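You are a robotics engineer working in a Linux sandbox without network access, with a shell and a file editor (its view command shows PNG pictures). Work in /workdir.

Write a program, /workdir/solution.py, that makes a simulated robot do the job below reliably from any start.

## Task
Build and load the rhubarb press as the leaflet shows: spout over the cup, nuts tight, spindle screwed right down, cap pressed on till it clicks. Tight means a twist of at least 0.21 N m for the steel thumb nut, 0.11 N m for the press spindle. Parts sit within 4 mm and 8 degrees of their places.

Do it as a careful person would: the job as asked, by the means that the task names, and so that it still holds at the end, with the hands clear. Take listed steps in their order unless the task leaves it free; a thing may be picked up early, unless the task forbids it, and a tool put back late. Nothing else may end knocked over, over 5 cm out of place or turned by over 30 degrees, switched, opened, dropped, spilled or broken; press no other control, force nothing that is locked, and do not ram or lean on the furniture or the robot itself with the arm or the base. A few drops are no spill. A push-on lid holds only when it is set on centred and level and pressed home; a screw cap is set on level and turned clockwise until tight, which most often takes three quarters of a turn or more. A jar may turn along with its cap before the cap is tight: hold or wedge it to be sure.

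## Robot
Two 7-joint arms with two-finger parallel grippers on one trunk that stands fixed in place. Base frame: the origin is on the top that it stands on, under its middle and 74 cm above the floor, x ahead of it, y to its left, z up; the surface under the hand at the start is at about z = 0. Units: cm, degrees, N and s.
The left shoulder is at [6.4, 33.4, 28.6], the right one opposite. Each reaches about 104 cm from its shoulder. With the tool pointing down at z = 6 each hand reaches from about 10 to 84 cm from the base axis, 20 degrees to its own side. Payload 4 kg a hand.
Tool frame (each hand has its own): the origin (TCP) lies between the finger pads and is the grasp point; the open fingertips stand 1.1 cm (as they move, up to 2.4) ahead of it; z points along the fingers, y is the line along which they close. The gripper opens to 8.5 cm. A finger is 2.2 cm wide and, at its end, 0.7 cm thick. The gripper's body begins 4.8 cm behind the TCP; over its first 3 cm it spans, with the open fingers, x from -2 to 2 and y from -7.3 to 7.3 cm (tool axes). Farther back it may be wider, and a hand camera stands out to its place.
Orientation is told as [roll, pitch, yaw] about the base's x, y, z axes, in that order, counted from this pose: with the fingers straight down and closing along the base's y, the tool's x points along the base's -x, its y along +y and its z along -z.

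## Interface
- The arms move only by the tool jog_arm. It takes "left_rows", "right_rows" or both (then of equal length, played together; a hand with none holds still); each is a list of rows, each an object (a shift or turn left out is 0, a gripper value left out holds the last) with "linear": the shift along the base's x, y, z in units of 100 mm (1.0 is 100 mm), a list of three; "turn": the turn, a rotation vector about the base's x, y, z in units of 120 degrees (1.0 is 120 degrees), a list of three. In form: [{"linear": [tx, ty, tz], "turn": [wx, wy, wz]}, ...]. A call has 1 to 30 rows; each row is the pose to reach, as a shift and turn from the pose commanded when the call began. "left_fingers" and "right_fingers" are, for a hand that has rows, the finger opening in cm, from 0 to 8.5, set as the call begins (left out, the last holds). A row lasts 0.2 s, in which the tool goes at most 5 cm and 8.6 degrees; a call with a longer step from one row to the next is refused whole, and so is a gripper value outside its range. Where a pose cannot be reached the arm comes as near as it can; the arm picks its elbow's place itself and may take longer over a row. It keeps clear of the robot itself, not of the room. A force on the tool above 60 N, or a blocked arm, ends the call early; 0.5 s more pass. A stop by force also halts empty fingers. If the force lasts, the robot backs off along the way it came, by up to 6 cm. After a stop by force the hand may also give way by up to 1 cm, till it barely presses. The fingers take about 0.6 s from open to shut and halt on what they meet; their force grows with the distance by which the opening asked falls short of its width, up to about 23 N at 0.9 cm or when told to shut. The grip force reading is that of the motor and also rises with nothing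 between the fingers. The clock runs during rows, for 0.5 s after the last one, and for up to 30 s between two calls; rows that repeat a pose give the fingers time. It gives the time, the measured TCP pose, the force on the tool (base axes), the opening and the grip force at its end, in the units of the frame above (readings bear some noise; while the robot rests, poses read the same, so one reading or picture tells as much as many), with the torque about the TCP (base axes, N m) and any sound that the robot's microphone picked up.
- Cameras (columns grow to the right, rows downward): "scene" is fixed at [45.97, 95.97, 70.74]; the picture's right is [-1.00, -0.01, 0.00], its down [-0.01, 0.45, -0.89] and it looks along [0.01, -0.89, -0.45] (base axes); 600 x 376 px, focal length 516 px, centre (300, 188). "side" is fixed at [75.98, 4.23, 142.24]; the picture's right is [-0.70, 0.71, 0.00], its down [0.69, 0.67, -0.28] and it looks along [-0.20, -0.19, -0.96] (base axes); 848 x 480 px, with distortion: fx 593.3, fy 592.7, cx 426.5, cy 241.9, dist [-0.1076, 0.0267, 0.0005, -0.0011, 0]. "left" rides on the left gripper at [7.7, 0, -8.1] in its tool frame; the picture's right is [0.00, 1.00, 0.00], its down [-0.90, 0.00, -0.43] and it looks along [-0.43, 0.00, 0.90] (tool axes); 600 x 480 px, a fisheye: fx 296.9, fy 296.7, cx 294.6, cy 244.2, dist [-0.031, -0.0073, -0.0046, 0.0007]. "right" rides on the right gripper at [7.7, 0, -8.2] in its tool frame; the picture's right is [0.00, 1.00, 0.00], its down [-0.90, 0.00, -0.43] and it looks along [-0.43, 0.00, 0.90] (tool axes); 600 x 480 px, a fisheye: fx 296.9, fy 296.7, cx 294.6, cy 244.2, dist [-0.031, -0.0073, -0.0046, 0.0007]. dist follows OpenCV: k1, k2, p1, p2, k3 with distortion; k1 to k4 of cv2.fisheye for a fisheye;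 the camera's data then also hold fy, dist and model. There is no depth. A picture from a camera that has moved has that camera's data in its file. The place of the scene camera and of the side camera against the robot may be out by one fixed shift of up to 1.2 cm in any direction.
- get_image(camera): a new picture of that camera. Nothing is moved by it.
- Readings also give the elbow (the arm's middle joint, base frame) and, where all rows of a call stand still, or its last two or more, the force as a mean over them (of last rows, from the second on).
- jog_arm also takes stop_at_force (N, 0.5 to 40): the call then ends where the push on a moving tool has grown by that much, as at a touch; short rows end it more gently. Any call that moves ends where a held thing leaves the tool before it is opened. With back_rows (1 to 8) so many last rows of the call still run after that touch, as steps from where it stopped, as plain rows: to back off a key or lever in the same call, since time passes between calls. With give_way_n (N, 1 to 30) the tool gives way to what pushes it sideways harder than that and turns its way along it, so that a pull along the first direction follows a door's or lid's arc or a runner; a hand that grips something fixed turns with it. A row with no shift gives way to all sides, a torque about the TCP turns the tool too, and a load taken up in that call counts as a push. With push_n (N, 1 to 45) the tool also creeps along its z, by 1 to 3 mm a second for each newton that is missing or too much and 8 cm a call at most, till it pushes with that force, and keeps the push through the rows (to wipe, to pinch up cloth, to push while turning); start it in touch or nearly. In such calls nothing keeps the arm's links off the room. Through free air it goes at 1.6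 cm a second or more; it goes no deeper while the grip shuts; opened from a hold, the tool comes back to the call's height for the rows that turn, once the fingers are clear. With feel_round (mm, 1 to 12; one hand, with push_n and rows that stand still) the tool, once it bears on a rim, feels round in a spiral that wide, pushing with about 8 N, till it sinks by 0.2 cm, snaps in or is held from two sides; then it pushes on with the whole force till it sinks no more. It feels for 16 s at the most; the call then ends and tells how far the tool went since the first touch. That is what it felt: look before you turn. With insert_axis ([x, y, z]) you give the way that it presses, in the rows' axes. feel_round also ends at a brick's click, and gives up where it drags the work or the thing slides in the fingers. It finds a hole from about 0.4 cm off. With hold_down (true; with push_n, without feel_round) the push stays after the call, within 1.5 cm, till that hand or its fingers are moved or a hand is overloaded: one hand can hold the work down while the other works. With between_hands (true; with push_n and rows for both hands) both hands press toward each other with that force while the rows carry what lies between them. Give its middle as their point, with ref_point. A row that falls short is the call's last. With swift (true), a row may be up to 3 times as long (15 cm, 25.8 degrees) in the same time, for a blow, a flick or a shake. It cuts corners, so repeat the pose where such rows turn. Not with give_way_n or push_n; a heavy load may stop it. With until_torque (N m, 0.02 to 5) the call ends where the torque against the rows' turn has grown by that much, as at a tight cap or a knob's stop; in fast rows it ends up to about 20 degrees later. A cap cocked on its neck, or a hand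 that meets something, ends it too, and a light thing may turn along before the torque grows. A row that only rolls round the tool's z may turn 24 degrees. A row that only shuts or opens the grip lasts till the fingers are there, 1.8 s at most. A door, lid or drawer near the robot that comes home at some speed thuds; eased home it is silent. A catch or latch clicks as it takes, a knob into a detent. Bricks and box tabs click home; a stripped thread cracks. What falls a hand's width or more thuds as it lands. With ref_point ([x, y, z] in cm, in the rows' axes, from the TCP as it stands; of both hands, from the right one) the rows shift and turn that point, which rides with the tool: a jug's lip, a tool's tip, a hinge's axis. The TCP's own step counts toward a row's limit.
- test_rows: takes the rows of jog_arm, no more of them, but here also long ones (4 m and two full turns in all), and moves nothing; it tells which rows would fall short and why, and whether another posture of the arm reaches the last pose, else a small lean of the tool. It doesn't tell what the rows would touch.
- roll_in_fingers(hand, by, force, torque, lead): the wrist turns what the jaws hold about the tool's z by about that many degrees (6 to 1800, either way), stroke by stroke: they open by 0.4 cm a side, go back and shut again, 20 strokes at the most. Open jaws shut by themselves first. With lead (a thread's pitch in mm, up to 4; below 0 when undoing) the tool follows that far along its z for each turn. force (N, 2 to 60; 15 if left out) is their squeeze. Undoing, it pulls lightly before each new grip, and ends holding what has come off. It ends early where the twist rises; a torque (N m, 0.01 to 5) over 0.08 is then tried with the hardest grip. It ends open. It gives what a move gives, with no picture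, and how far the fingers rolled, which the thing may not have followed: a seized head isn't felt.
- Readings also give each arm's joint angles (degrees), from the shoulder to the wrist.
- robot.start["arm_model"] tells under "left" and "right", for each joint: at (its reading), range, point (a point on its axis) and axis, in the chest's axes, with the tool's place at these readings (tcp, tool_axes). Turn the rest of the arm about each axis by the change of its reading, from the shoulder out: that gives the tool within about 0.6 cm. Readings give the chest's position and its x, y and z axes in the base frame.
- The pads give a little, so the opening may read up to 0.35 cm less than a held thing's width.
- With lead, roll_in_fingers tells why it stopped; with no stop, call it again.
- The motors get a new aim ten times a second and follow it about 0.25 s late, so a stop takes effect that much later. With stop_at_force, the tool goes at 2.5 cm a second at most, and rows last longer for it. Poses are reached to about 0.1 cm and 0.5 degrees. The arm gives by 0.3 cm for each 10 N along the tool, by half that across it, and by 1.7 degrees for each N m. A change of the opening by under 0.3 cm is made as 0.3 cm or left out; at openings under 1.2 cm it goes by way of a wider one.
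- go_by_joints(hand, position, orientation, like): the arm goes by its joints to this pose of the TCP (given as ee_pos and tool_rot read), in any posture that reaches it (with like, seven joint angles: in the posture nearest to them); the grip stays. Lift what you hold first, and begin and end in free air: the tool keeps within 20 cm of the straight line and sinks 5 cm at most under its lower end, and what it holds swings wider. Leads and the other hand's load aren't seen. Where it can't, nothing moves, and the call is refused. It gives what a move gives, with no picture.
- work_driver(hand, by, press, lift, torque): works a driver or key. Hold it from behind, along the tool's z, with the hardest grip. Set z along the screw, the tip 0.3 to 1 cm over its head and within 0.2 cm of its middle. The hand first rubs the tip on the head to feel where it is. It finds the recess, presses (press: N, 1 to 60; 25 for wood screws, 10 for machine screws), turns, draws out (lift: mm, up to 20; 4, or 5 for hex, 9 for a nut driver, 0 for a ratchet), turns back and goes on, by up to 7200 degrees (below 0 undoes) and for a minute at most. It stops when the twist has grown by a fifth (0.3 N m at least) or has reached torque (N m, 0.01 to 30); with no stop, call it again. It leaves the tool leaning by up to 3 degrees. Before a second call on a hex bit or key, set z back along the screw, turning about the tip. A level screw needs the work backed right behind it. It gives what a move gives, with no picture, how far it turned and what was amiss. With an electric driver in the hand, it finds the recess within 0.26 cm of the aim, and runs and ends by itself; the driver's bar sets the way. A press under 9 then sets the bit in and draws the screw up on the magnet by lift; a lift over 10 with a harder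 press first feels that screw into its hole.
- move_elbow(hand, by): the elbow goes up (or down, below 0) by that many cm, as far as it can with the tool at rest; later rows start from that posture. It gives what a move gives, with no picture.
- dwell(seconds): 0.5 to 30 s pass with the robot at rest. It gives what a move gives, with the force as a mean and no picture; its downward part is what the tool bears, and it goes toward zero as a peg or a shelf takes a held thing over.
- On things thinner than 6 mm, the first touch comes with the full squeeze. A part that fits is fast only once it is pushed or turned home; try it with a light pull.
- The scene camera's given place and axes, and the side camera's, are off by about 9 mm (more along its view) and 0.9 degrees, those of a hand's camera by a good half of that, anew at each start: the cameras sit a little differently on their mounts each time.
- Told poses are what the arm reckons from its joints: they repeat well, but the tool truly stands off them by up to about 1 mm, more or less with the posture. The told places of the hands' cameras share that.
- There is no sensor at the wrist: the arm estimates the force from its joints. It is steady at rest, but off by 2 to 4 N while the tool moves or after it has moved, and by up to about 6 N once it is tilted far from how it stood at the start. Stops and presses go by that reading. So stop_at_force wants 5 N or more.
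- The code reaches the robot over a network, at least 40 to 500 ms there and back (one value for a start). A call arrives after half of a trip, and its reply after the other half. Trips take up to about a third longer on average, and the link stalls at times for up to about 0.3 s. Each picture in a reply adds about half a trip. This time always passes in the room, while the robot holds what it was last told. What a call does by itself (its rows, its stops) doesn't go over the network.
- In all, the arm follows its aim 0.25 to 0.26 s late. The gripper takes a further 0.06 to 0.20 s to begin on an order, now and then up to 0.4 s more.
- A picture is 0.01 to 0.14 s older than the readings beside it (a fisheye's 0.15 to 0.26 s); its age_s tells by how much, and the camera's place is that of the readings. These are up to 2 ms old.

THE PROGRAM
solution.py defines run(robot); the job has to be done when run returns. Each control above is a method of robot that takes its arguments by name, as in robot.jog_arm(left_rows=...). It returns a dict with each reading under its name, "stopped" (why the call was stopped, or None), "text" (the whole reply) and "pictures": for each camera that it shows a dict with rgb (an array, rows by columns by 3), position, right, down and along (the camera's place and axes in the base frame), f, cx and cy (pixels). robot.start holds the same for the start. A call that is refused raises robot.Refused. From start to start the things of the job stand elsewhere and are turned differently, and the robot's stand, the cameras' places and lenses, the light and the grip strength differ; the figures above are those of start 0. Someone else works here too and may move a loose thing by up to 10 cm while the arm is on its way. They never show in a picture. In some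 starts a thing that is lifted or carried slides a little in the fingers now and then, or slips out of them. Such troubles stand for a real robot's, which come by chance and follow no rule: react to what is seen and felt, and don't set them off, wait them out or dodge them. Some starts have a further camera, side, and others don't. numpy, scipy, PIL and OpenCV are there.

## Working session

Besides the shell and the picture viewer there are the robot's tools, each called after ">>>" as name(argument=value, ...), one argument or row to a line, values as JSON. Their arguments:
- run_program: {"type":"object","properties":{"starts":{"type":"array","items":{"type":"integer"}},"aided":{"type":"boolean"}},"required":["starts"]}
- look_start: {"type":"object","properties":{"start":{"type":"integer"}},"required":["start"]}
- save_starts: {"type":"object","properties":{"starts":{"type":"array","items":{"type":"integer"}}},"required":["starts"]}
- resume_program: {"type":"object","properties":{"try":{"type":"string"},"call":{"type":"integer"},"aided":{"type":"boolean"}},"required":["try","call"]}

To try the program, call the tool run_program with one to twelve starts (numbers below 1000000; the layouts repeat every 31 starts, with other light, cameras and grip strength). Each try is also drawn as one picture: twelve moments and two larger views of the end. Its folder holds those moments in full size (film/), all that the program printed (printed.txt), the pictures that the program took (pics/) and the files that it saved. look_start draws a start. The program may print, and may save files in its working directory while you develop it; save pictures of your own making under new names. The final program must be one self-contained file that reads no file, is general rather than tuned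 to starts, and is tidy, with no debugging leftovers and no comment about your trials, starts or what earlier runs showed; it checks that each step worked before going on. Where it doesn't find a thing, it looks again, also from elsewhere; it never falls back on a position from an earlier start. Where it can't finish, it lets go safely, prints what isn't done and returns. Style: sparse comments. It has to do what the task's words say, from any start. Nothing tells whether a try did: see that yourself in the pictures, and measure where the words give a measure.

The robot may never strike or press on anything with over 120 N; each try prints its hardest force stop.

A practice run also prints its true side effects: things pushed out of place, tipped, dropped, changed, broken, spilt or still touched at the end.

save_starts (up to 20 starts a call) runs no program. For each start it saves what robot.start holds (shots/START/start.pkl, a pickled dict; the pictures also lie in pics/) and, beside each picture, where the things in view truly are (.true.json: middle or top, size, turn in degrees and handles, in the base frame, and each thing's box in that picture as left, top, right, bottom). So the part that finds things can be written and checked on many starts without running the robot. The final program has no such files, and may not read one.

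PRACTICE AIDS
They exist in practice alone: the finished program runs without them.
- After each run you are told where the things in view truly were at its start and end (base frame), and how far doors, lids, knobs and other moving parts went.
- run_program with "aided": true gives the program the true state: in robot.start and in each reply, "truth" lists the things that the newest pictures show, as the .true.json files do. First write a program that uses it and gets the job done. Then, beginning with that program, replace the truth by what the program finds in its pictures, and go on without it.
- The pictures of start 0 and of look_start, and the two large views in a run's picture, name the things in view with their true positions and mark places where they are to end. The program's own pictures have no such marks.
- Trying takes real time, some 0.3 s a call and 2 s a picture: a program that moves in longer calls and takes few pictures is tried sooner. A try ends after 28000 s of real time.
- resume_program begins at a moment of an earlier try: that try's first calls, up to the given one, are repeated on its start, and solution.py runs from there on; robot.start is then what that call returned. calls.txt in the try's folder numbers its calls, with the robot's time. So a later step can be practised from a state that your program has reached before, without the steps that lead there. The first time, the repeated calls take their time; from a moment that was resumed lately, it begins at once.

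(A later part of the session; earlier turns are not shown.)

```bash
cd /workdir; cat src/a_geom.py src/b_arm.py src/c_view.py src/d_shapes.py src/e_fit.py
```

```text
"""Builds and loads the rhubarb press, in the leaflet's order. Lengths are in cm."""
import collections
import contextlib
import copy
import functools
import itertools
import math

import cv2
import numpy as np
from scipy import ndimage
from scipy.spatial import ConvexHull
from scipy.spatial.transform import Rotation

# ---------------------------------------------------------------- frames

DOWN = np.diag([-1.0, 1.0, -1.0])
UP = np.array([0.0, 0.0, 1.0])


def unit(v):
    v = np.asarray(v, float)
    return v / np.maximum(np.linalg.norm(v, axis=-1, keepdims=True), 1e-12)


def wrap(angle, period=360.0):
    return (angle + period / 2) % period - period / 2


def heading(v):
    return math.degrees(math.atan2(v[1], v[0]))


def rot(axis, degrees):
    return Rotation.from_rotvec(np.eye(3)["xyz".index(axis)] * degrees, degrees=True).as_matrix()


def frame(place=(0, 0, 0), axes=np.eye(3)):
    T = np.eye(4)
    T[:3, :3], T[:3, 3] = axes, place
    return T


def flat(x, y, z=0.0, yaw=0.0):
    return frame((x, y, z), rot("z", yaw))


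def twist(v):
    """Frame from a shift and a rotation vector in radians."""
    return frame(v[:3], Rotation.from_rotvec(v[3:6]).as_matrix())


def inv(T):
    return frame(-T[:3, :3].T @ T[:3, 3], T[:3, :3].T)


def apply(T, points):
    return np.asarray(points, float) @ T[:3, :3].T + T[:3, 3]


def shifted(T, by):
    return frame(T[:3, 3] + by, T[:3, :3])


def raised(T, dz):
    return shifted(T, UP * dz)


def yaw_of(T):
    return heading(T[:3, 0])


def lean_of(T):
    return math.degrees(math.acos(np.clip(T[2, 2], -1, 1)))


def turn_between(A, B):
    return Rotation.from_matrix(B[:3, :3] @ A[:3, :3].T).as_rotvec(degrees=True)


def apart(A, B):
    return float(np.linalg.norm(A[:2, 3] - B[:2, 3]))


def distances(points, others):
    return np.linalg.norm(np.asarray(points)[:, None, :2] - np.asarray(others)[None, :, :2], axis=2)


def between(A, B, t):
    R = Rotation.from_rotvec(turn_between(A, B) * t, degrees=True).as_matrix()
    return frame(A[:3, 3] + t * (B[:3, 3] - A[:3, 3]), R @ A[:3, :3])


def tool_frame(place, yaw, pitch=0.0):
    """Tool pose whose camera looks toward yaw; a pitch below 0 swings the fingers that way too."""
    return frame(place, rot("z", yaw) @ rot("y", pitch) @ DOWN)


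def reading_frame(reply, side):
    R = Rotation.from_euler("xyz", reply[side + "_tool_rot"], degrees=True).as_matrix()
    return frame(reply[side + "_ee_pos"], R @ DOWN)


# ---------------------------------------------------------------- arm model

class Arm:
    """Kinematics of one arm, for many postures at a time."""

    def __init__(self, start, side):
        model = start["arm_model"][side]
        chest = frame(start["chest position"], np.array(start["chest axes"]).T)
        self.at = np.array(model["at"])
        self.low, self.high = np.array(model["range"]).T
        self.low[1] = -20  # the elbow stays near the shoulder till the walls are known
        self.points = apply(chest, model["point"])
        self.axes = unit(np.array(model["axis"]) @ chest[:3, :3].T)
        self.tool = chest @ frame(model["tcp"], Rotation.from_matrix(np.array(model["tool_axes"]).T).as_matrix())
        self.cross = np.array([np.cross(np.eye(3), a) for a in self.axes])
        tool, points, axes = (v[0] for v in self.chain(np.zeros((1, 7))))
        self.sign = np.sign([axes[i, 1 if i % 2 else 2] for i in range(7)])
        self.straight = tool[:3, :3]
        self.shoulder = np.array([*points[0, :2], points[1, 2]])
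        self.upper, self.fore = points[3, 2] - points[1, 2], points[5, 2] - points[3, 2]
        self.wrist = tool[2, 3] - points[5, 2]

    def chain(self, q):
        """Tool frames, and the points and axes of the joints."""
        a = np.radians(np.atleast_2d(q) - self.at)
        n = len(a)
        R, t = np.tile(np.eye(3), (n, 1, 1)), np.zeros((n, 3))
        points, axes = np.empty((n, 7, 3)), np.empty((n, 7, 3))
        for i, K in enumerate(self.cross):
            points[:, i], axes[:, i] = R @ self.points[i] + t, R @ self.axes[i]
            R = R @ (np.eye(3) + np.sin(a[:, i, None, None]) * K + (1 - np.cos(a[:, i, None, None])) * (K @ K))
            t = points[:, i] - R @ self.points[i]
        T = np.tile(np.eye(4), (n, 1, 1))
        T[:, :3, :3], T[:, :3, 3] = R, t
        return T @ self.tool, points, axes

    def refine(self, q, goals, free=np.ones(7), rounds=8):
        """Postures near q that reach the goals, and which of them do."""
        q = np.array(q, float)
        for _ in range(rounds + 1):
            T, points, axes = self.chain(q)
            turn = Rotation.from_matrix(goals[:, :3, :3] @ T[:, :3, :3].transpose(0, 2, 1)).as_rotvec()
            error = np.hstack([goals[:, :3, 3] - T[:, :3, 3], 30 * turn])
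            miss = np.linalg.norm(error, axis=1)
            if miss.max() < 0.02:
                break
            J = np.concatenate([np.cross(axes, T[:, None, :3, 3] - points), 30 * axes], 2) * free[:, None]
            step = J @ np.linalg.solve(J.transpose(0, 2, 1) @ J + 0.3 * np.eye(6), error[..., None])
            q += np.clip(np.degrees(step[..., 0]), -20, 20)
        return q, miss < 0.1

    def solve(self, goals, swivel=0.0, flip=False):
        """Elbow-up postures with the third joint at swivel, and how far they keep from their limits."""
        goals = np.asarray(goals).reshape(-1, 4, 4)
        w = goals[:, :3, 3] - self.wrist * goals[:, :3, 2] - self.shoulder
        bend = np.arccos(np.clip(((w ** 2).sum(1) - self.upper ** 2 - self.fore ** 2) / (2 * self.upper * self.fore), -1, 1))
        s = math.radians(swivel)
        a, b, c = self.fore * np.sin(bend) * math.cos(s), self.fore * np.sin(bend) * math.sin(s), self.upper + self.fore * np.cos(bend)
        lift = np.arccos(np.clip(w[:, 2] / np.hypot(a, c), -1, 1)) - np.arctan2(a, c)
        swing = np.arctan2(w[:, 1], w[:, 0]) - np.arctan2(b, a * np.cos(lift) + c * np.sin(lift))
        forearm = Rotation.from_euler("ZYZ", np.c_[swing, lift, np.full(len(w), s)]) * Rotation.from_euler("Y", bend[:, None])
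        M = forearm.as_matrix().transpose(0, 2, 1) @ goals[:, :3, :3] @ self.straight.T
        roll = np.arctan2(M[:, 1, 2], M[:, 0, 2])
        roll = np.where((np.abs(roll) > math.pi / 2) != flip, roll - np.copysign(math.pi, roll), roll)
        M = Rotation.from_euler("Z", -roll[:, None]).as_matrix() @ M
        q = np.degrees(np.c_[swing, lift, np.full(len(w), s), bend, roll,
                             np.arctan2(M[:, 0, 2], M[:, 2, 2]), np.arctan2(M[:, 1, 0], M[:, 1, 1])]) * self.sign
        q, ok = self.refine(q, goals, np.array([1, 1, 0, 1, 1, 1, 1.0]))
        q = wrap(q)
        return q, np.where(ok, self.slack(q), -1.0)

    def cramped(self, q, roll):
        """By how much the wrist lacks the room to roll so far either way."""
        return np.maximum(roll - np.minimum(q[..., 6] - self.low[6], self.high[6] - q[..., 6]), 0)

    def slack(self, q):
        """Least room to a joint limit, as a share of the room wanted."""
        wanted = np.array([10, 8, 10, 2.5, 10, 4, 12.0])
        room = np.minimum(q - self.low, self.high - q)
        room[..., 3] = np.minimum(self.high[3] - q[..., 3], (q[..., 3] - 12) / 4)
        return (room / wanted).min(-1)


# ---------------------------------------------------------------- pictures

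TONES = {
    "bench": ((-0.1, 0.04), (-0.12, 0.07), (-9, 9)),
    "thing": ((0.11, 9), (-9, 9), (-9, 9)),
    "red": ((0.8, 9), (-0.1, 0.45), (-9, -0.2)),
    "pink": ((0.4, 1.1), (0.15, 0.5), (-0.6, 0.6)),
    "brass": ((0.2, 0.7), (-9, -0.35), (-1.2, 9)),
    "grey": ((0.11, 0.26), (0.09, 0.4), (-0.6, 9)),
    "pale": ((0.11, 0.26), (0.09, 0.3), (0.15, 9)),
    "black": ((0.11, 0.3), (0.09, 0.4), (-9, -0.55)),
    "walnut": ((0.28, 0.65), (-0.15, 0.2), (-1.6, -0.3)),
    "pine": ((0.22, 0.5), (-0.35, 0.05), (-0.4, 0.7)),
}


def likeness(tones, name):
    low, high = np.float32(TONES[name]).T
    off = np.maximum(np.maximum(low - tones, tones - high), 0) / np.float32([0.06 + 0.25 * max(low[0], 0), 0.1, 0.4])
    return np.maximum(1 - off @ np.ones(3, np.float32), 0)


class View:
    """One picture with its camera; tool, gap and load are those of the hand that carries it."""

    def __init__(self, picture, mount=np.eye(4), tool=None, gap=None, load=()):
        self.rgb = np.ascontiguousarray(picture["rgb"][..., :3], np.float32)
        axes = Rotation.from_matrix(np.c_[picture["right"], picture["down"], picture["along"]]).as_matrix()
        self.told = frame(picture["position"], axes)
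        self.pose = self.told @ mount
        self.f = np.array([picture["f"], picture.get("fy", picture["f"])])
        self.centre = np.array([picture["cx"], picture["cy"]]) - 0.5
        self.dist = np.array(picture.get("dist", np.zeros(5)))
        self.fisheye = picture.get("model") == "fisheye"
        self.tool, self.gap, self.load = tool, gap, dict(load)
        self.size = np.array(self.rgb.shape[1::-1])
        self.level = float(np.median(np.linalg.norm(self.rgb[60:-120:8, 120:-120:8], axis=2)))
        self.light = (self.rgb / self.level) ** 2

    def lens(self, c):
        """Pixels of points given in the camera's frame; far outside the picture where not seen."""
        r, k = np.hypot(c[..., 0], c[..., 1]) + 1e-9, self.dist
        angle = np.arctan2(r, c[..., 2])
        if self.fisheye:
            s = angle ** 2
            xy = c[..., :2] * (angle * (1 + s * (k[0] + s * (k[1] + s * (k[2] + s * k[3])))) / r)[..., None]
        else:
            xy = c[..., :2] / np.maximum(c[..., 2:], 1e-6)
            s = (xy ** 2).sum(-1, keepdims=True)
            xy = xy * (1 + s * (k[0] + s * k[1]))
        return np.where((angle < (1.05 if self.fisheye else 0.85))[..., None], xy * self.f + self.centre, -1e4)

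    def project(self, points):
        return self.lens(apply(inv(self.pose), points))

    def inside(self, pixels, border=2):
        within = (pixels >= border) & (pixels <= self.size - 1 - border)
        return within[..., 0] & within[..., 1]

    @staticmethod
    def sample(pixels, image):
        pixels = np.asarray(pixels, np.float32)
        grid = pixels.reshape(len(pixels), -1, 2)
        values = cv2.remap(image, grid, None, cv2.INTER_LINEAR, borderMode=cv2.BORDER_REPLICATE)
        return values.reshape(pixels.shape[:-1] + image.shape[2:])

    def soft(self):
        return cv2.GaussianBlur(self.rgb, (0, 0), np.clip(30 / self.pose[2, 3], 0.7, 2))

    def tones(self):
        """Log of red over green, of blue over green and of brightness, each against the bench."""
        log = np.log(self.soft + 3)
        tones = np.dstack([log[..., 0] - log[..., 1], log[..., 2] - log[..., 1], log[..., 1]])
        green = tones[(tones[..., 0] < -0.04) & (tones[..., 1] < -0.04) & (tones[..., 2] > 3.3)][::7, :2]
        bench = np.median(green, 0) if len(green) else np.array([-0.2, -0.3])
        for reach in (0.12, 0.08, 0.06):
            near = np.linalg.norm(green - bench, axis=1) < reach
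            bench = green[near].mean(0) if near.any() else bench
        tones[..., :2] -= bench
        bare = (np.linalg.norm(tones[..., :2], axis=2) < 0.06).astype(np.float32)
        light = [sum(w * cv2.blur(v, (n, n)) for w, n in ((1, 81), (0.02, 601))) for v in (bare * tones[..., 2], bare)]
        tones[..., 2] -= light[0] / (light[1] + 1e-9)
        return tones
# ---------------------------------------------------------------- shapes

class Solid:
    """A box, or a tube along its own z where a bore is given."""

    def __init__(self, pose, half, bore=None):
        self.pose, self.back, self.half, self.bore = pose, inv(pose), np.array(half, float), bore

    def distance(self, points):
        x, y, z = self.back[:3, :3] @ points.T + self.back[:3, 3:]
        if self.bore is None:
            d = [np.abs(x) - self.half[0], np.abs(y) - self.half[1], np.abs(z) - self.half[2]]
        else:
            r = np.hypot(x, y)
            d = [np.maximum(r - self.half[0], self.bore - r) if self.bore else r - self.half[0], np.abs(z) - self.half[2]]
        return np.sqrt((np.maximum(d, 0) ** 2).sum(0)) + np.minimum(np.max(d, 0), 0)

    def hides(self, eye, points, grow):
        p = self.back[:3, :3] @ points.T + self.back[:3, 3:]
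        d = apply(self.back, eye)[:, None] - p
        d[d == 0] = 1e-9
        half = self.half[:, None] + grow
        a, b = (-half - p) / d, (half - p) / d
        near, far = np.maximum(np.minimum(a, b).max(0), 0), np.minimum(np.maximum(a, b).min(0), 1)
        crossed = near < far
        if self.bore is not None and crossed.any():
            p, d, near, far = p[:2, crossed], d[:2, crossed], near[crossed], far[crossed]
            closest = np.clip(-(p * d).sum(0) / (d * d).sum(0), near, far)
            r = [np.hypot(*(p + t * d)) for t in (closest, near, far)]
            crossed[crossed] = (r[0] < half[0]) & (np.maximum(r[1], r[2]) > self.bore - grow)
        return crossed

    def cloud(self):
        p = np.array(list(itertools.product(*(np.linspace(-h, h, 2 + int(1.6 * h)) for h in self.half))))
        if self.bore is not None:
            r = np.hypot(p[:, 0], p[:, 1]) + 1e-9
            p[:, :2] *= (np.clip(r, self.bore, self.half[0]) / r)[:, None]
        return apply(self.pose, p)


def tube(r, z0, z1, bore=0.0, x=0.0, y=0.0):
    return Solid(flat(x, y, (z0 + z1) / 2), (r, r, (z1 - z0) / 2), bore)


def box(hx, hy, z0, z1, x=0.0, y=0.0, yaw=0.0):
    return Solid(flat(x, y, (z0 + z1) / 2, yaw), (hx, hy, (z1 - z0) / 2))


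def circle(r, z, x=0.0, y=0.0, span=(0, 360)):
    """Edge samples: rows of a point and the edge's direction there."""
    n = max(4, int((span[1] - span[0]) / 360 * min(16 + 16 * r, 72)))
    a = np.radians(span[0] + (np.arange(n) + 0.5) / n * (span[1] - span[0]))
    return np.c_[x + r * np.cos(a), y + r * np.sin(a), np.full(n, z), -np.sin(a), np.cos(a), np.zeros(n)]


def segment(a, b, spacing=0.4):
    a, b = np.array(a, float), np.array(b, float)
    n = max(3, int(np.linalg.norm(b - a) / spacing))
    return np.c_[a + (np.arange(n)[:, None] + 1) / (n + 1) * (b - a), np.tile(unit(b - a), (n, 1))]


def rectangle(hx, hy, z, trim=0.0, spacing=0.4):
    return np.vstack([segment((trim - hx, s * hy, z), (hx - trim, s * hy, z), spacing) for s in (1, -1)]
                     + [segment((s * hx, trim - hy, z), (s * hx, hy - trim, z), spacing / 2) for s in (1, -1)])


def outline(points, closed=True):
    points = np.array(points, float)
    return np.c_[points, unit(np.roll(points, -1, 0) - np.roll(points, 1, 0))][slice(None) if closed else slice(1, -1)]


class Shape:
    """Solids for clearance and hiding; edges, rods (x, y, r, z0, z1) and fine edges for fitting to pictures."""

    def __init__(self, solids, edges=(), rods=(), fine=()):
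        self.solids, self.rods, self.fine = solids, rods, fine
        self.edges = np.vstack([np.zeros((0, 6)), *edges])
        self.cloud = np.vstack([s.cloud() for s in solids])
        low, high = self.cloud.min(0), self.cloud.max(0)
        self.middle, self.reach = (low + high) / 2, np.linalg.norm(high - low) / 2
        self.bounds = Solid(frame(self.middle), (high - low) / 2)

    def edges_from(self, eye):
        lines = [self.edges, *(self.fine if np.linalg.norm(eye) < 22 or eye[2] < 0.1 * np.linalg.norm(eye) else ())]
        for x, y, r, z0, z1 in self.rods:
            toward = math.atan2(eye[1] - y, eye[0] - x)
            spread = math.acos(min(1.0, r / max(math.hypot(eye[0] - x, eye[1] - y), 1e-6)))
            for a in (toward - spread, toward + spread):
                at = (x + r * math.cos(a), y + r * math.sin(a))
                lines.append(segment((*at, z0), (*at, z1), min(0.4, (z1 - z0) / 8)))
        return np.vstack(lines)

    def hides(self, eye, points, grow=-0.04):
        hidden = self.bounds.hides(eye, points, grow + 0.1)
        if hidden.any():
            near = points[hidden]
            hidden[hidden] = np.any([s.hides(eye, near, grow) for s in self.solids], 0)
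        return hidden

    def distance(self, points):
        return np.min([s.distance(points) for s in self.solids], 0)


POST_X, CUP_Y = 8.3, -9.45
PLATE_Z, BED_Z, FLOOR_Z, RIM_Z, SHOULDER_Z, BEAM_Z, STUD_Z = 0.9, 5.6, 6.0, 11.8, 15.85, 17.65, 18.4
LEAFLET_LEAN = frame(axes=rot("x", 63.0))


def base_shape():
    solids = [box(10, 5.25, 0, PLATE_Z, y=0.75), box(3.6, 4.25, 0, PLATE_Z, y=-8.75), tube(4.0, PLATE_Z, 4.6),
              tube(5.8, 4.6, BED_Z), box(9.9, 1.5, 3.8, BED_Z), tube(3.2, PLATE_Z, 1.4, 2.9, y=CUP_Y)]
    solids += [box(0.4, 0.6, 4.6, 6.5, 6.05 * math.cos(a), 6.05 * math.sin(a), math.degrees(a))
               for a in np.radians([45, 135, 225, 315])]
    edges = [segment((-3, -12.95, PLATE_Z), (3, -12.95, PLATE_Z)), circle(5.8, BED_Z, span=(55, 125)),
             circle(5.8, BED_Z, span=(235, 305))]
    rods = []
    for s in (1, -1):
        solids += [box(5.3, 2.5, 0, PLATE_Z, s * 4.8, -7.25, s * 53), tube(0.8, BED_Z, SHOULDER_Z, x=s * POST_X),
                   tube(0.4, SHOULDER_Z, STUD_Z, x=s * POST_X)]
        edges += [segment((s * 9.96, 5, PLATE_Z), (s * 9.96, -4, PLATE_Z)), segment((s * 2, 5.98, PLATE_Z), (s * 9, 5.98, PLATE_Z)),
                  segment((s * 9.96, -4.52, PLATE_Z), (s * 3.63, -12.93, PLATE_Z)),
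                  circle(0.8, SHOULDER_Z, s * POST_X)[::2], circle(0.39, STUD_Z, s * POST_X)[::2]]
        edges += [segment((s * 6, t * 1.5, BED_Z), (s * 9.6, t * 1.5, BED_Z), 0.6) for t in (1, -1)]
        rods += [(s * POST_X, 0, 0.8, 9.0, 15.5), (s * POST_X, 0, 0.39, 16.4, 18.3)]
    return Shape(solids, edges, rods)


class Pillow(Shape):
    """A bag: a rounded square with a seam, whose outline depends on where it is seen from."""

    def __init__(self, half=2.69, power=3.5, bend=0.52):
        a = np.radians(np.arange(0, 360, 6))
        r = half / (np.abs(np.cos(a)) ** power + np.abs(np.sin(a)) ** power) ** (1 / power)
        self.seam, self.bend = outline(np.c_[r * np.cos(a), r * np.sin(a), np.full(len(a), 0.9)]), bend
        super().__init__([tube(2.62, 0.6, 1.2), box(2.1, 2.1, 0.6, 1.2), tube(2.0, 0, 1.8)])

    def edges_from(self, eye):
        out = np.cross(self.seam[:, 3:], UP)
        core = self.seam[:, :3] - self.bend * out
        facing = ((eye - core) * out).sum(1)
        core[:, 2] = np.where(facing > self.bend, self.bend, 1.8 - self.bend)
        above = eye[2] - core[:, 2]
        a = np.arctan2(above, facing) - np.arccos(self.bend / np.hypot(above, facing))
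        rim = np.c_[core + self.bend * (np.cos(a)[:, None] * out + np.sin(a)[:, None] * UP), self.seam[:, 3:]]
        return np.vstack([rim, self.seam[(facing > 0.25 * above) & (above < 22)]])


def basket_shape():
    edges = []
    for a in np.arange(16) * 22.5:
        top = np.vstack([segment((r, -0.62, 5.8), (r, 0.62, 5.8)) for r in (3.7, 4.27)]
                        + [segment((3.7, y, 5.8), (4.27, y, 5.8))[1:2] for y in (-0.62, 0.62)])
        edges.append((top.reshape(-1, 3) @ rot("z", a).T).reshape(-1, 6))
    return Shape([tube(4.25, 0, 5.8, 3.72), tube(4.4, 0.5, 5.2, 4.0)], edges)


def leaflet_shape():
    board = rectangle(21, 14.85, 0, spacing=2.0) + [0, 14.85, 0, 0, 0, 0]
    return Shape([Solid(LEAFLET_LEAN @ flat(0, 14.85, -0.2), (21, 14.85, 0.2)), box(21, 6, 0, 12, y=13.3)],
                 [(board.reshape(-1, 3) @ LEAFLET_LEAN[:3, :3].T).reshape(-1, 6)])


SHAPES = {
    "base": base_shape(),
    "cup": Shape([tube(2.68, 0.1, 3.6, 2.4), tube(2.6, 0, 0.4)], [circle(2.7, 3.6), circle(2.39, 3.6)],
                 [(0, 0, 2.7, 0.5, 3.3)], [circle(2.66, 0.1)]),
    "strainer": Shape([tube(2.85, 1.85, 2.65, 2.55), tube(2.6, 1.8, 1.9, 2.05), tube(2.05, 1.3, 1.8), tube(1.75, 0.6, 1.3), tube(1.45, 0, 0.6)],
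                      [circle(2.86, 2.65), circle(2.54, 2.65), circle(2.0, 1.82)], fine=[circle(2.86, 1.87), circle(1.45, 0)]),
    "pan": Shape([tube(5.5, 0, 2.2, 5.25), tube(5.5, 0, 0.25), box(0.95, 1.4, 0, 1.4, y=-6.8)],
                 [circle(5.5, 2.2, span=(-78, 258)), circle(5.2, 2.2, span=(-78, 258)),
                  *(segment((x, -5.5, 2.2), (x, -8.2, 1.1), 0.25) for x in (-0.95, 0.95))], fine=[circle(5.5, 0.03)]),
    "basket": basket_shape(),
    "bag": Pillow(),
    "disc": Shape([tube(2.88, 0, 0.8), tube(2.75, 0, 0.9)], [circle(2.86, 0.86)],
                  fine=[circle(2.88, 0.05), *(circle(r + side, 0.9) for r in (0.59, 1.39, 2.22) for side in (-0.11, 0.11))]),
    "plate": Shape([tube(3.55, 0, 1.0), tube(1.4, 1.0, 2.8)], [circle(3.55, 1.0), circle(1.39, 2.8)],
                   [(0, 0, 1.4, 1.2, 2.7)], [circle(3.55, 0.03)]),
    "beam": Shape([box(9.9, 1.7, 0, 1.8)], [rectangle(9.9, 1.7, 1.8, spacing=0.7)],
                  fine=[circle(0.65, 1.8), circle(0.51, 1.8, POST_X), circle(0.51, 1.8, -POST_X)]),
    "nut": Shape([tube(1.45, 0.5, 1.55), tube(0.87, 0, 1.6)], [circle(1.47, 1.54), circle(0.42, 1.6)],
                 [(0, 0, 1.47, 0.5, 1.6)], [circle(1.47, 0.52), circle(0.87, 0), circle(0.42, 0)]),
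    "spindle": Shape([tube(0.58, 0.15, 4.1), tube(0.47, 0, 0.15), tube(1.46, 4.1, 5.5), box(0.48, 0.48, 5.5, 6.8), tube(0.3, 6.8, 7.55)],
                     [circle(1.47, 4.12), circle(1.47, 5.48), circle(0.48, 0)],
                     [(0, 0, 0.57, 0.2, 4.0), (0, 0, 1.48, 4.1, 5.5), (0, 0, 0.3, 6.8, 7.55)], [circle(0.3, 7.55), circle(0.185, 7.7)]),
    "square": Shape([tube(1.5, 4.1, 5.5), box(0.48, 0.48, 5.5, 6.8), tube(0.3, 6.8, 7.7)],
                    [circle(1.48, 5.48)[::2], rectangle(0.48, 0.48, 6.75, spacing=0.15), rectangle(0.48, 0.48, 5.5, spacing=0.1),
                     *(segment((x, y, 5.5), (x, y, 6.8), 0.15) for x in (-0.48, 0.48) for y in (-0.48, 0.48))]),
    "handle": Shape([box(5.2, 1.08, 0, 1.3)], [rectangle(5.2, 1.09, 1.3, 0.45, 0.55), rectangle(0.52, 0.52, 1.3, spacing=0.2)]),
    "cap": Shape([tube(1.08, 0, 1.4)], [circle(1.09, 1.4), circle(1.09, 0.05)], [(0, 0, 1.1, 0.1, 1.3)]),
    "holder": Shape([box(2.2, 2.2, 0, 4.5)], [rectangle(2.2, 2.2, 4.5, spacing=0.3), circle(0.68, 4.5)]),
    "leaflet": leaflet_shape(),
}


# The tilts at which a fallen thing comes to rest.
TILTS = {"cup": (0, 90, 180), "strainer": (0, 53, 180), "nut": (0, 90, 180), "cap": (0, 90, 180), "spindle": (77.4, 94)}


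def resting(kind, tilt):
    """Pose of a thing that lies on the bench at a tilt, its middle over the origin."""
    R, shape = rot("y", tilt), SHAPES[kind]
    low = min(s.pose[2, 3] * R[2, 2] - np.abs(R[2]) @ s.half for s in shape.solids)
    return frame([-R[0, 2] * shape.middle[2], 0, -low], R)


def on_its_side(pose):
    return 30 < lean_of(pose) < 150


def tip_lead(gap):
    """How far the fingertips stand ahead of the TCP."""
    return 2.4 - 5.715 + math.sqrt(5.715 ** 2 - (gap / 2 - 0.6) ** 2)


@functools.lru_cache(maxsize=64)
def finger_shape(gap):
    tip, y = tip_lead(gap), gap / 2
    solids, edges = [box(2, 7.5, -9, -5.2)], []
    for s in (1, -1):
        link = frame((0, s * (y + 0.67), tip - 4.4), rot("x", -s * math.degrees(math.asin((y - 0.6) / 5.715))))
        solids += [Solid(link @ flat(0, 0, -2.5), (1.9, 0.65, 2.7)), box(1.3, 2.5, -8, tip - 3.95, y=s * (y + 2.5))]
        solids += [box(1.1, 0.31, tip - 3.8, tip - 0.3, y=s * (y + 0.31)), box(0.75, 0.31, tip - 3.8, tip, y=s * (y + 0.31)),
                   box(0.75, 0.32, tip - 3.8, tip - 0.65, y=s * (y + 0.93))]
        edges += [segment((1.1, s * (y + dy), tip - 3.7), (1.1, s * (y + dy), tip - 0.5), 0.25) for dy in (0.07, 0.58)]
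        edges += [segment((1.1, s * (y + 0.12), tip - 3.8), (1.1, s * (y + 0.53), tip - 3.8), 0.08),
                  segment((-0.7, s * y, tip), (0.7, s * y, tip), 0.15)]
    return Shape(solids, edges)


def hand_balls(gap):
    """Gripper and hand camera as rows of x, y, z and radius, in the tool frame."""
    tip, y = tip_lead(gap), gap / 2
    balls = [(0, 0, -6.6, 1.9), (0, 0, -11, 3.9), (8.1, 0, -8.9, 2.2), (5.3, 0, -10.8, 1.2)]
    balls += [(0, 0, -z, 4.8) for z in (15, 19, 23, 27)]
    for s in (1, -1):
        balls += [(x, s * (y + 0.33), tip - dz, 0.33) for x in (-0.75, 0, 0.75) for dz in (0.36, 1.1, 2.0, 3.0)]
        balls += [(x, s * (y + 0.9), tip - dz, 0.38) for x in (-0.4, 0.4) for dz in (1.05, 2.0, 3.0)]
        elbow, hip = np.array([y + 2.35, tip - 5.0]), np.array([6.15 + 0.06 * gap, -6.5 - 0.27 * gap])
        balls += [(x, s * (y + 0.8), tip - 4.3, 0.75) for x in (-1.2, 0, 1.2)]
        for t in np.linspace(0, 1, 4):
            link = elbow + t * (hip - elbow)
            balls += [(x, s * link[0], link[1], 0.85) for x in (-0.8, 0.8)]
        balls += [(0, s * 2.4, -7.5, 2.1), (-4.2, s * 1.1, -8.5, 1.6), (6.0, s * 2.8, -15.2, 2.3)]
    return np.array(balls)


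# ---------------------------------------------------------------- fitting shapes to pictures

def find_edges(view, pixels, normals, reach):
    """Offsets along the normals to the likeliest edges, and the contrast there."""
    steps = np.arange(-math.ceil(reach) - 2, math.ceil(reach) + 2.1, 0.5)
    grid = pixels[:, None] + steps[:, None] * normals[:, None]
    along = normals[:, None, ::-1] * [1, -1]
    profile = sum(view.sample(grid + k * along, view.light) for k in (-1, 0, 1)) / 3
    slope = 2 * np.linalg.norm(ndimage.gaussian_filter1d(profile, 1.2, axis=1, order=1), axis=2)
    slope /= np.linalg.norm(profile, axis=2).mean(1, keepdims=True) ** 0.75 + 0.05
    peaks = (slope >= np.roll(slope, 1, 1)) & (slope > np.roll(slope, -1, 1)) & (np.abs(steps) <= reach)
    merit = np.where(peaks, np.sqrt(slope) * np.exp(-(steps / reach) ** 2), 0)
    rows, best = np.arange(len(pixels)), np.clip(merit.argmax(1), 1, len(steps) - 2)
    a, b, c = (slope[rows, best + k] for k in (-1, 0, 1))
    return steps[best] + np.clip(0.25 * (a - c) / np.minimum(a - 2 * b + c, -1e-9), -0.5, 0.5), np.where(merit.any(1), b, 0)


class Sight:
    """A shape in one picture; where(x) gives its pose in the camera's frame for the unknowns x."""

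    def __init__(self, view, shape, where, hidden=None):
        self.view, self.shape, self.where, self.hidden = view, shape, where, hidden

    def pixels(self, x):
        return self.view.lens(apply(self.where(x), self.points))

    def match(self, x, reach):
        T = self.where(x)
        eye = inv(T)[:3, 3]
        edges = self.shape.edges_from(eye)
        points = apply(T, edges[:, :3])
        seen = self.view.inside(self.view.lens(points), 5) & ~self.shape.hides(eye, edges[:, :3] + 0.06 * unit(eye - edges[:, :3]))
        if self.hidden is not None and seen.any():
            seen[seen] = ~self.hidden(self.view, apply(self.view.pose, points[seen]))
        self.points, self.share = edges[seen, :3], seen.mean()
        self.normals, self.found, self.contrast = np.zeros((0, 2)), np.zeros((0, 2)), np.zeros(0)
        if seen.any():
            pixels = self.pixels(x)
            self.normals = unit(self.view.lens(apply(T, self.points + 0.02 * edges[seen, 3:])) - pixels)[:, ::-1] * [1, -1]
            offsets, self.contrast = find_edges(self.view, pixels, self.normals, reach)
            self.found = pixels + offsets[:, None] * self.normals

    def misses(self, x):
        return ((self.pixels(x) - self.found) * self.normals).sum(1)


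class Fit:
    """Moves the unknowns, each within about its spread, till the shapes lie on the pictures' edges."""

    def __init__(self, sights, spread, reaches=(4, 3, 2, 1.5), guess=None, matched=False):
        spread = np.array(spread, float)
        free = np.flatnonzero(spread)
        x = np.zeros(len(spread)) if guess is None else np.array(guess, float)

        def misses(x):
            return np.concatenate([s.misses(x) for s in sights])

        for reach in reaches:
            for sight in () if matched else sights:
                sight.match(x, reach)
            trust = np.clip(np.concatenate([s.contrast for s in sights]) / 0.03 - 0.6, 0, 1)
            r = misses(x)
            J = np.array([(misses(x + 1e-4 * np.eye(len(x))[i]) - r) / 1e-4 for i in free]).T
            step = np.zeros(len(free))
            for scale in (1.0, 0.6, 0.4, 0.3, 0.25):
                w = trust / (1 + ((r + J @ step) / (scale * reach)) ** 2) ** 2
                H = J.T @ (J * w[:, None]) + np.diag(spread[free] ** -2.0)
                step = -np.linalg.solve(H, J.T @ (w * r) + x[free] / spread[free] ** 2)
            x[free] += step
        self.x, self.sights = x, sights
        hits = trust * np.exp(-(misses(x) / 0.9) ** 2)
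        self.support, self.evidence = hits.sum() / (len(hits) + 4), (hits - 0.35).sum()
```

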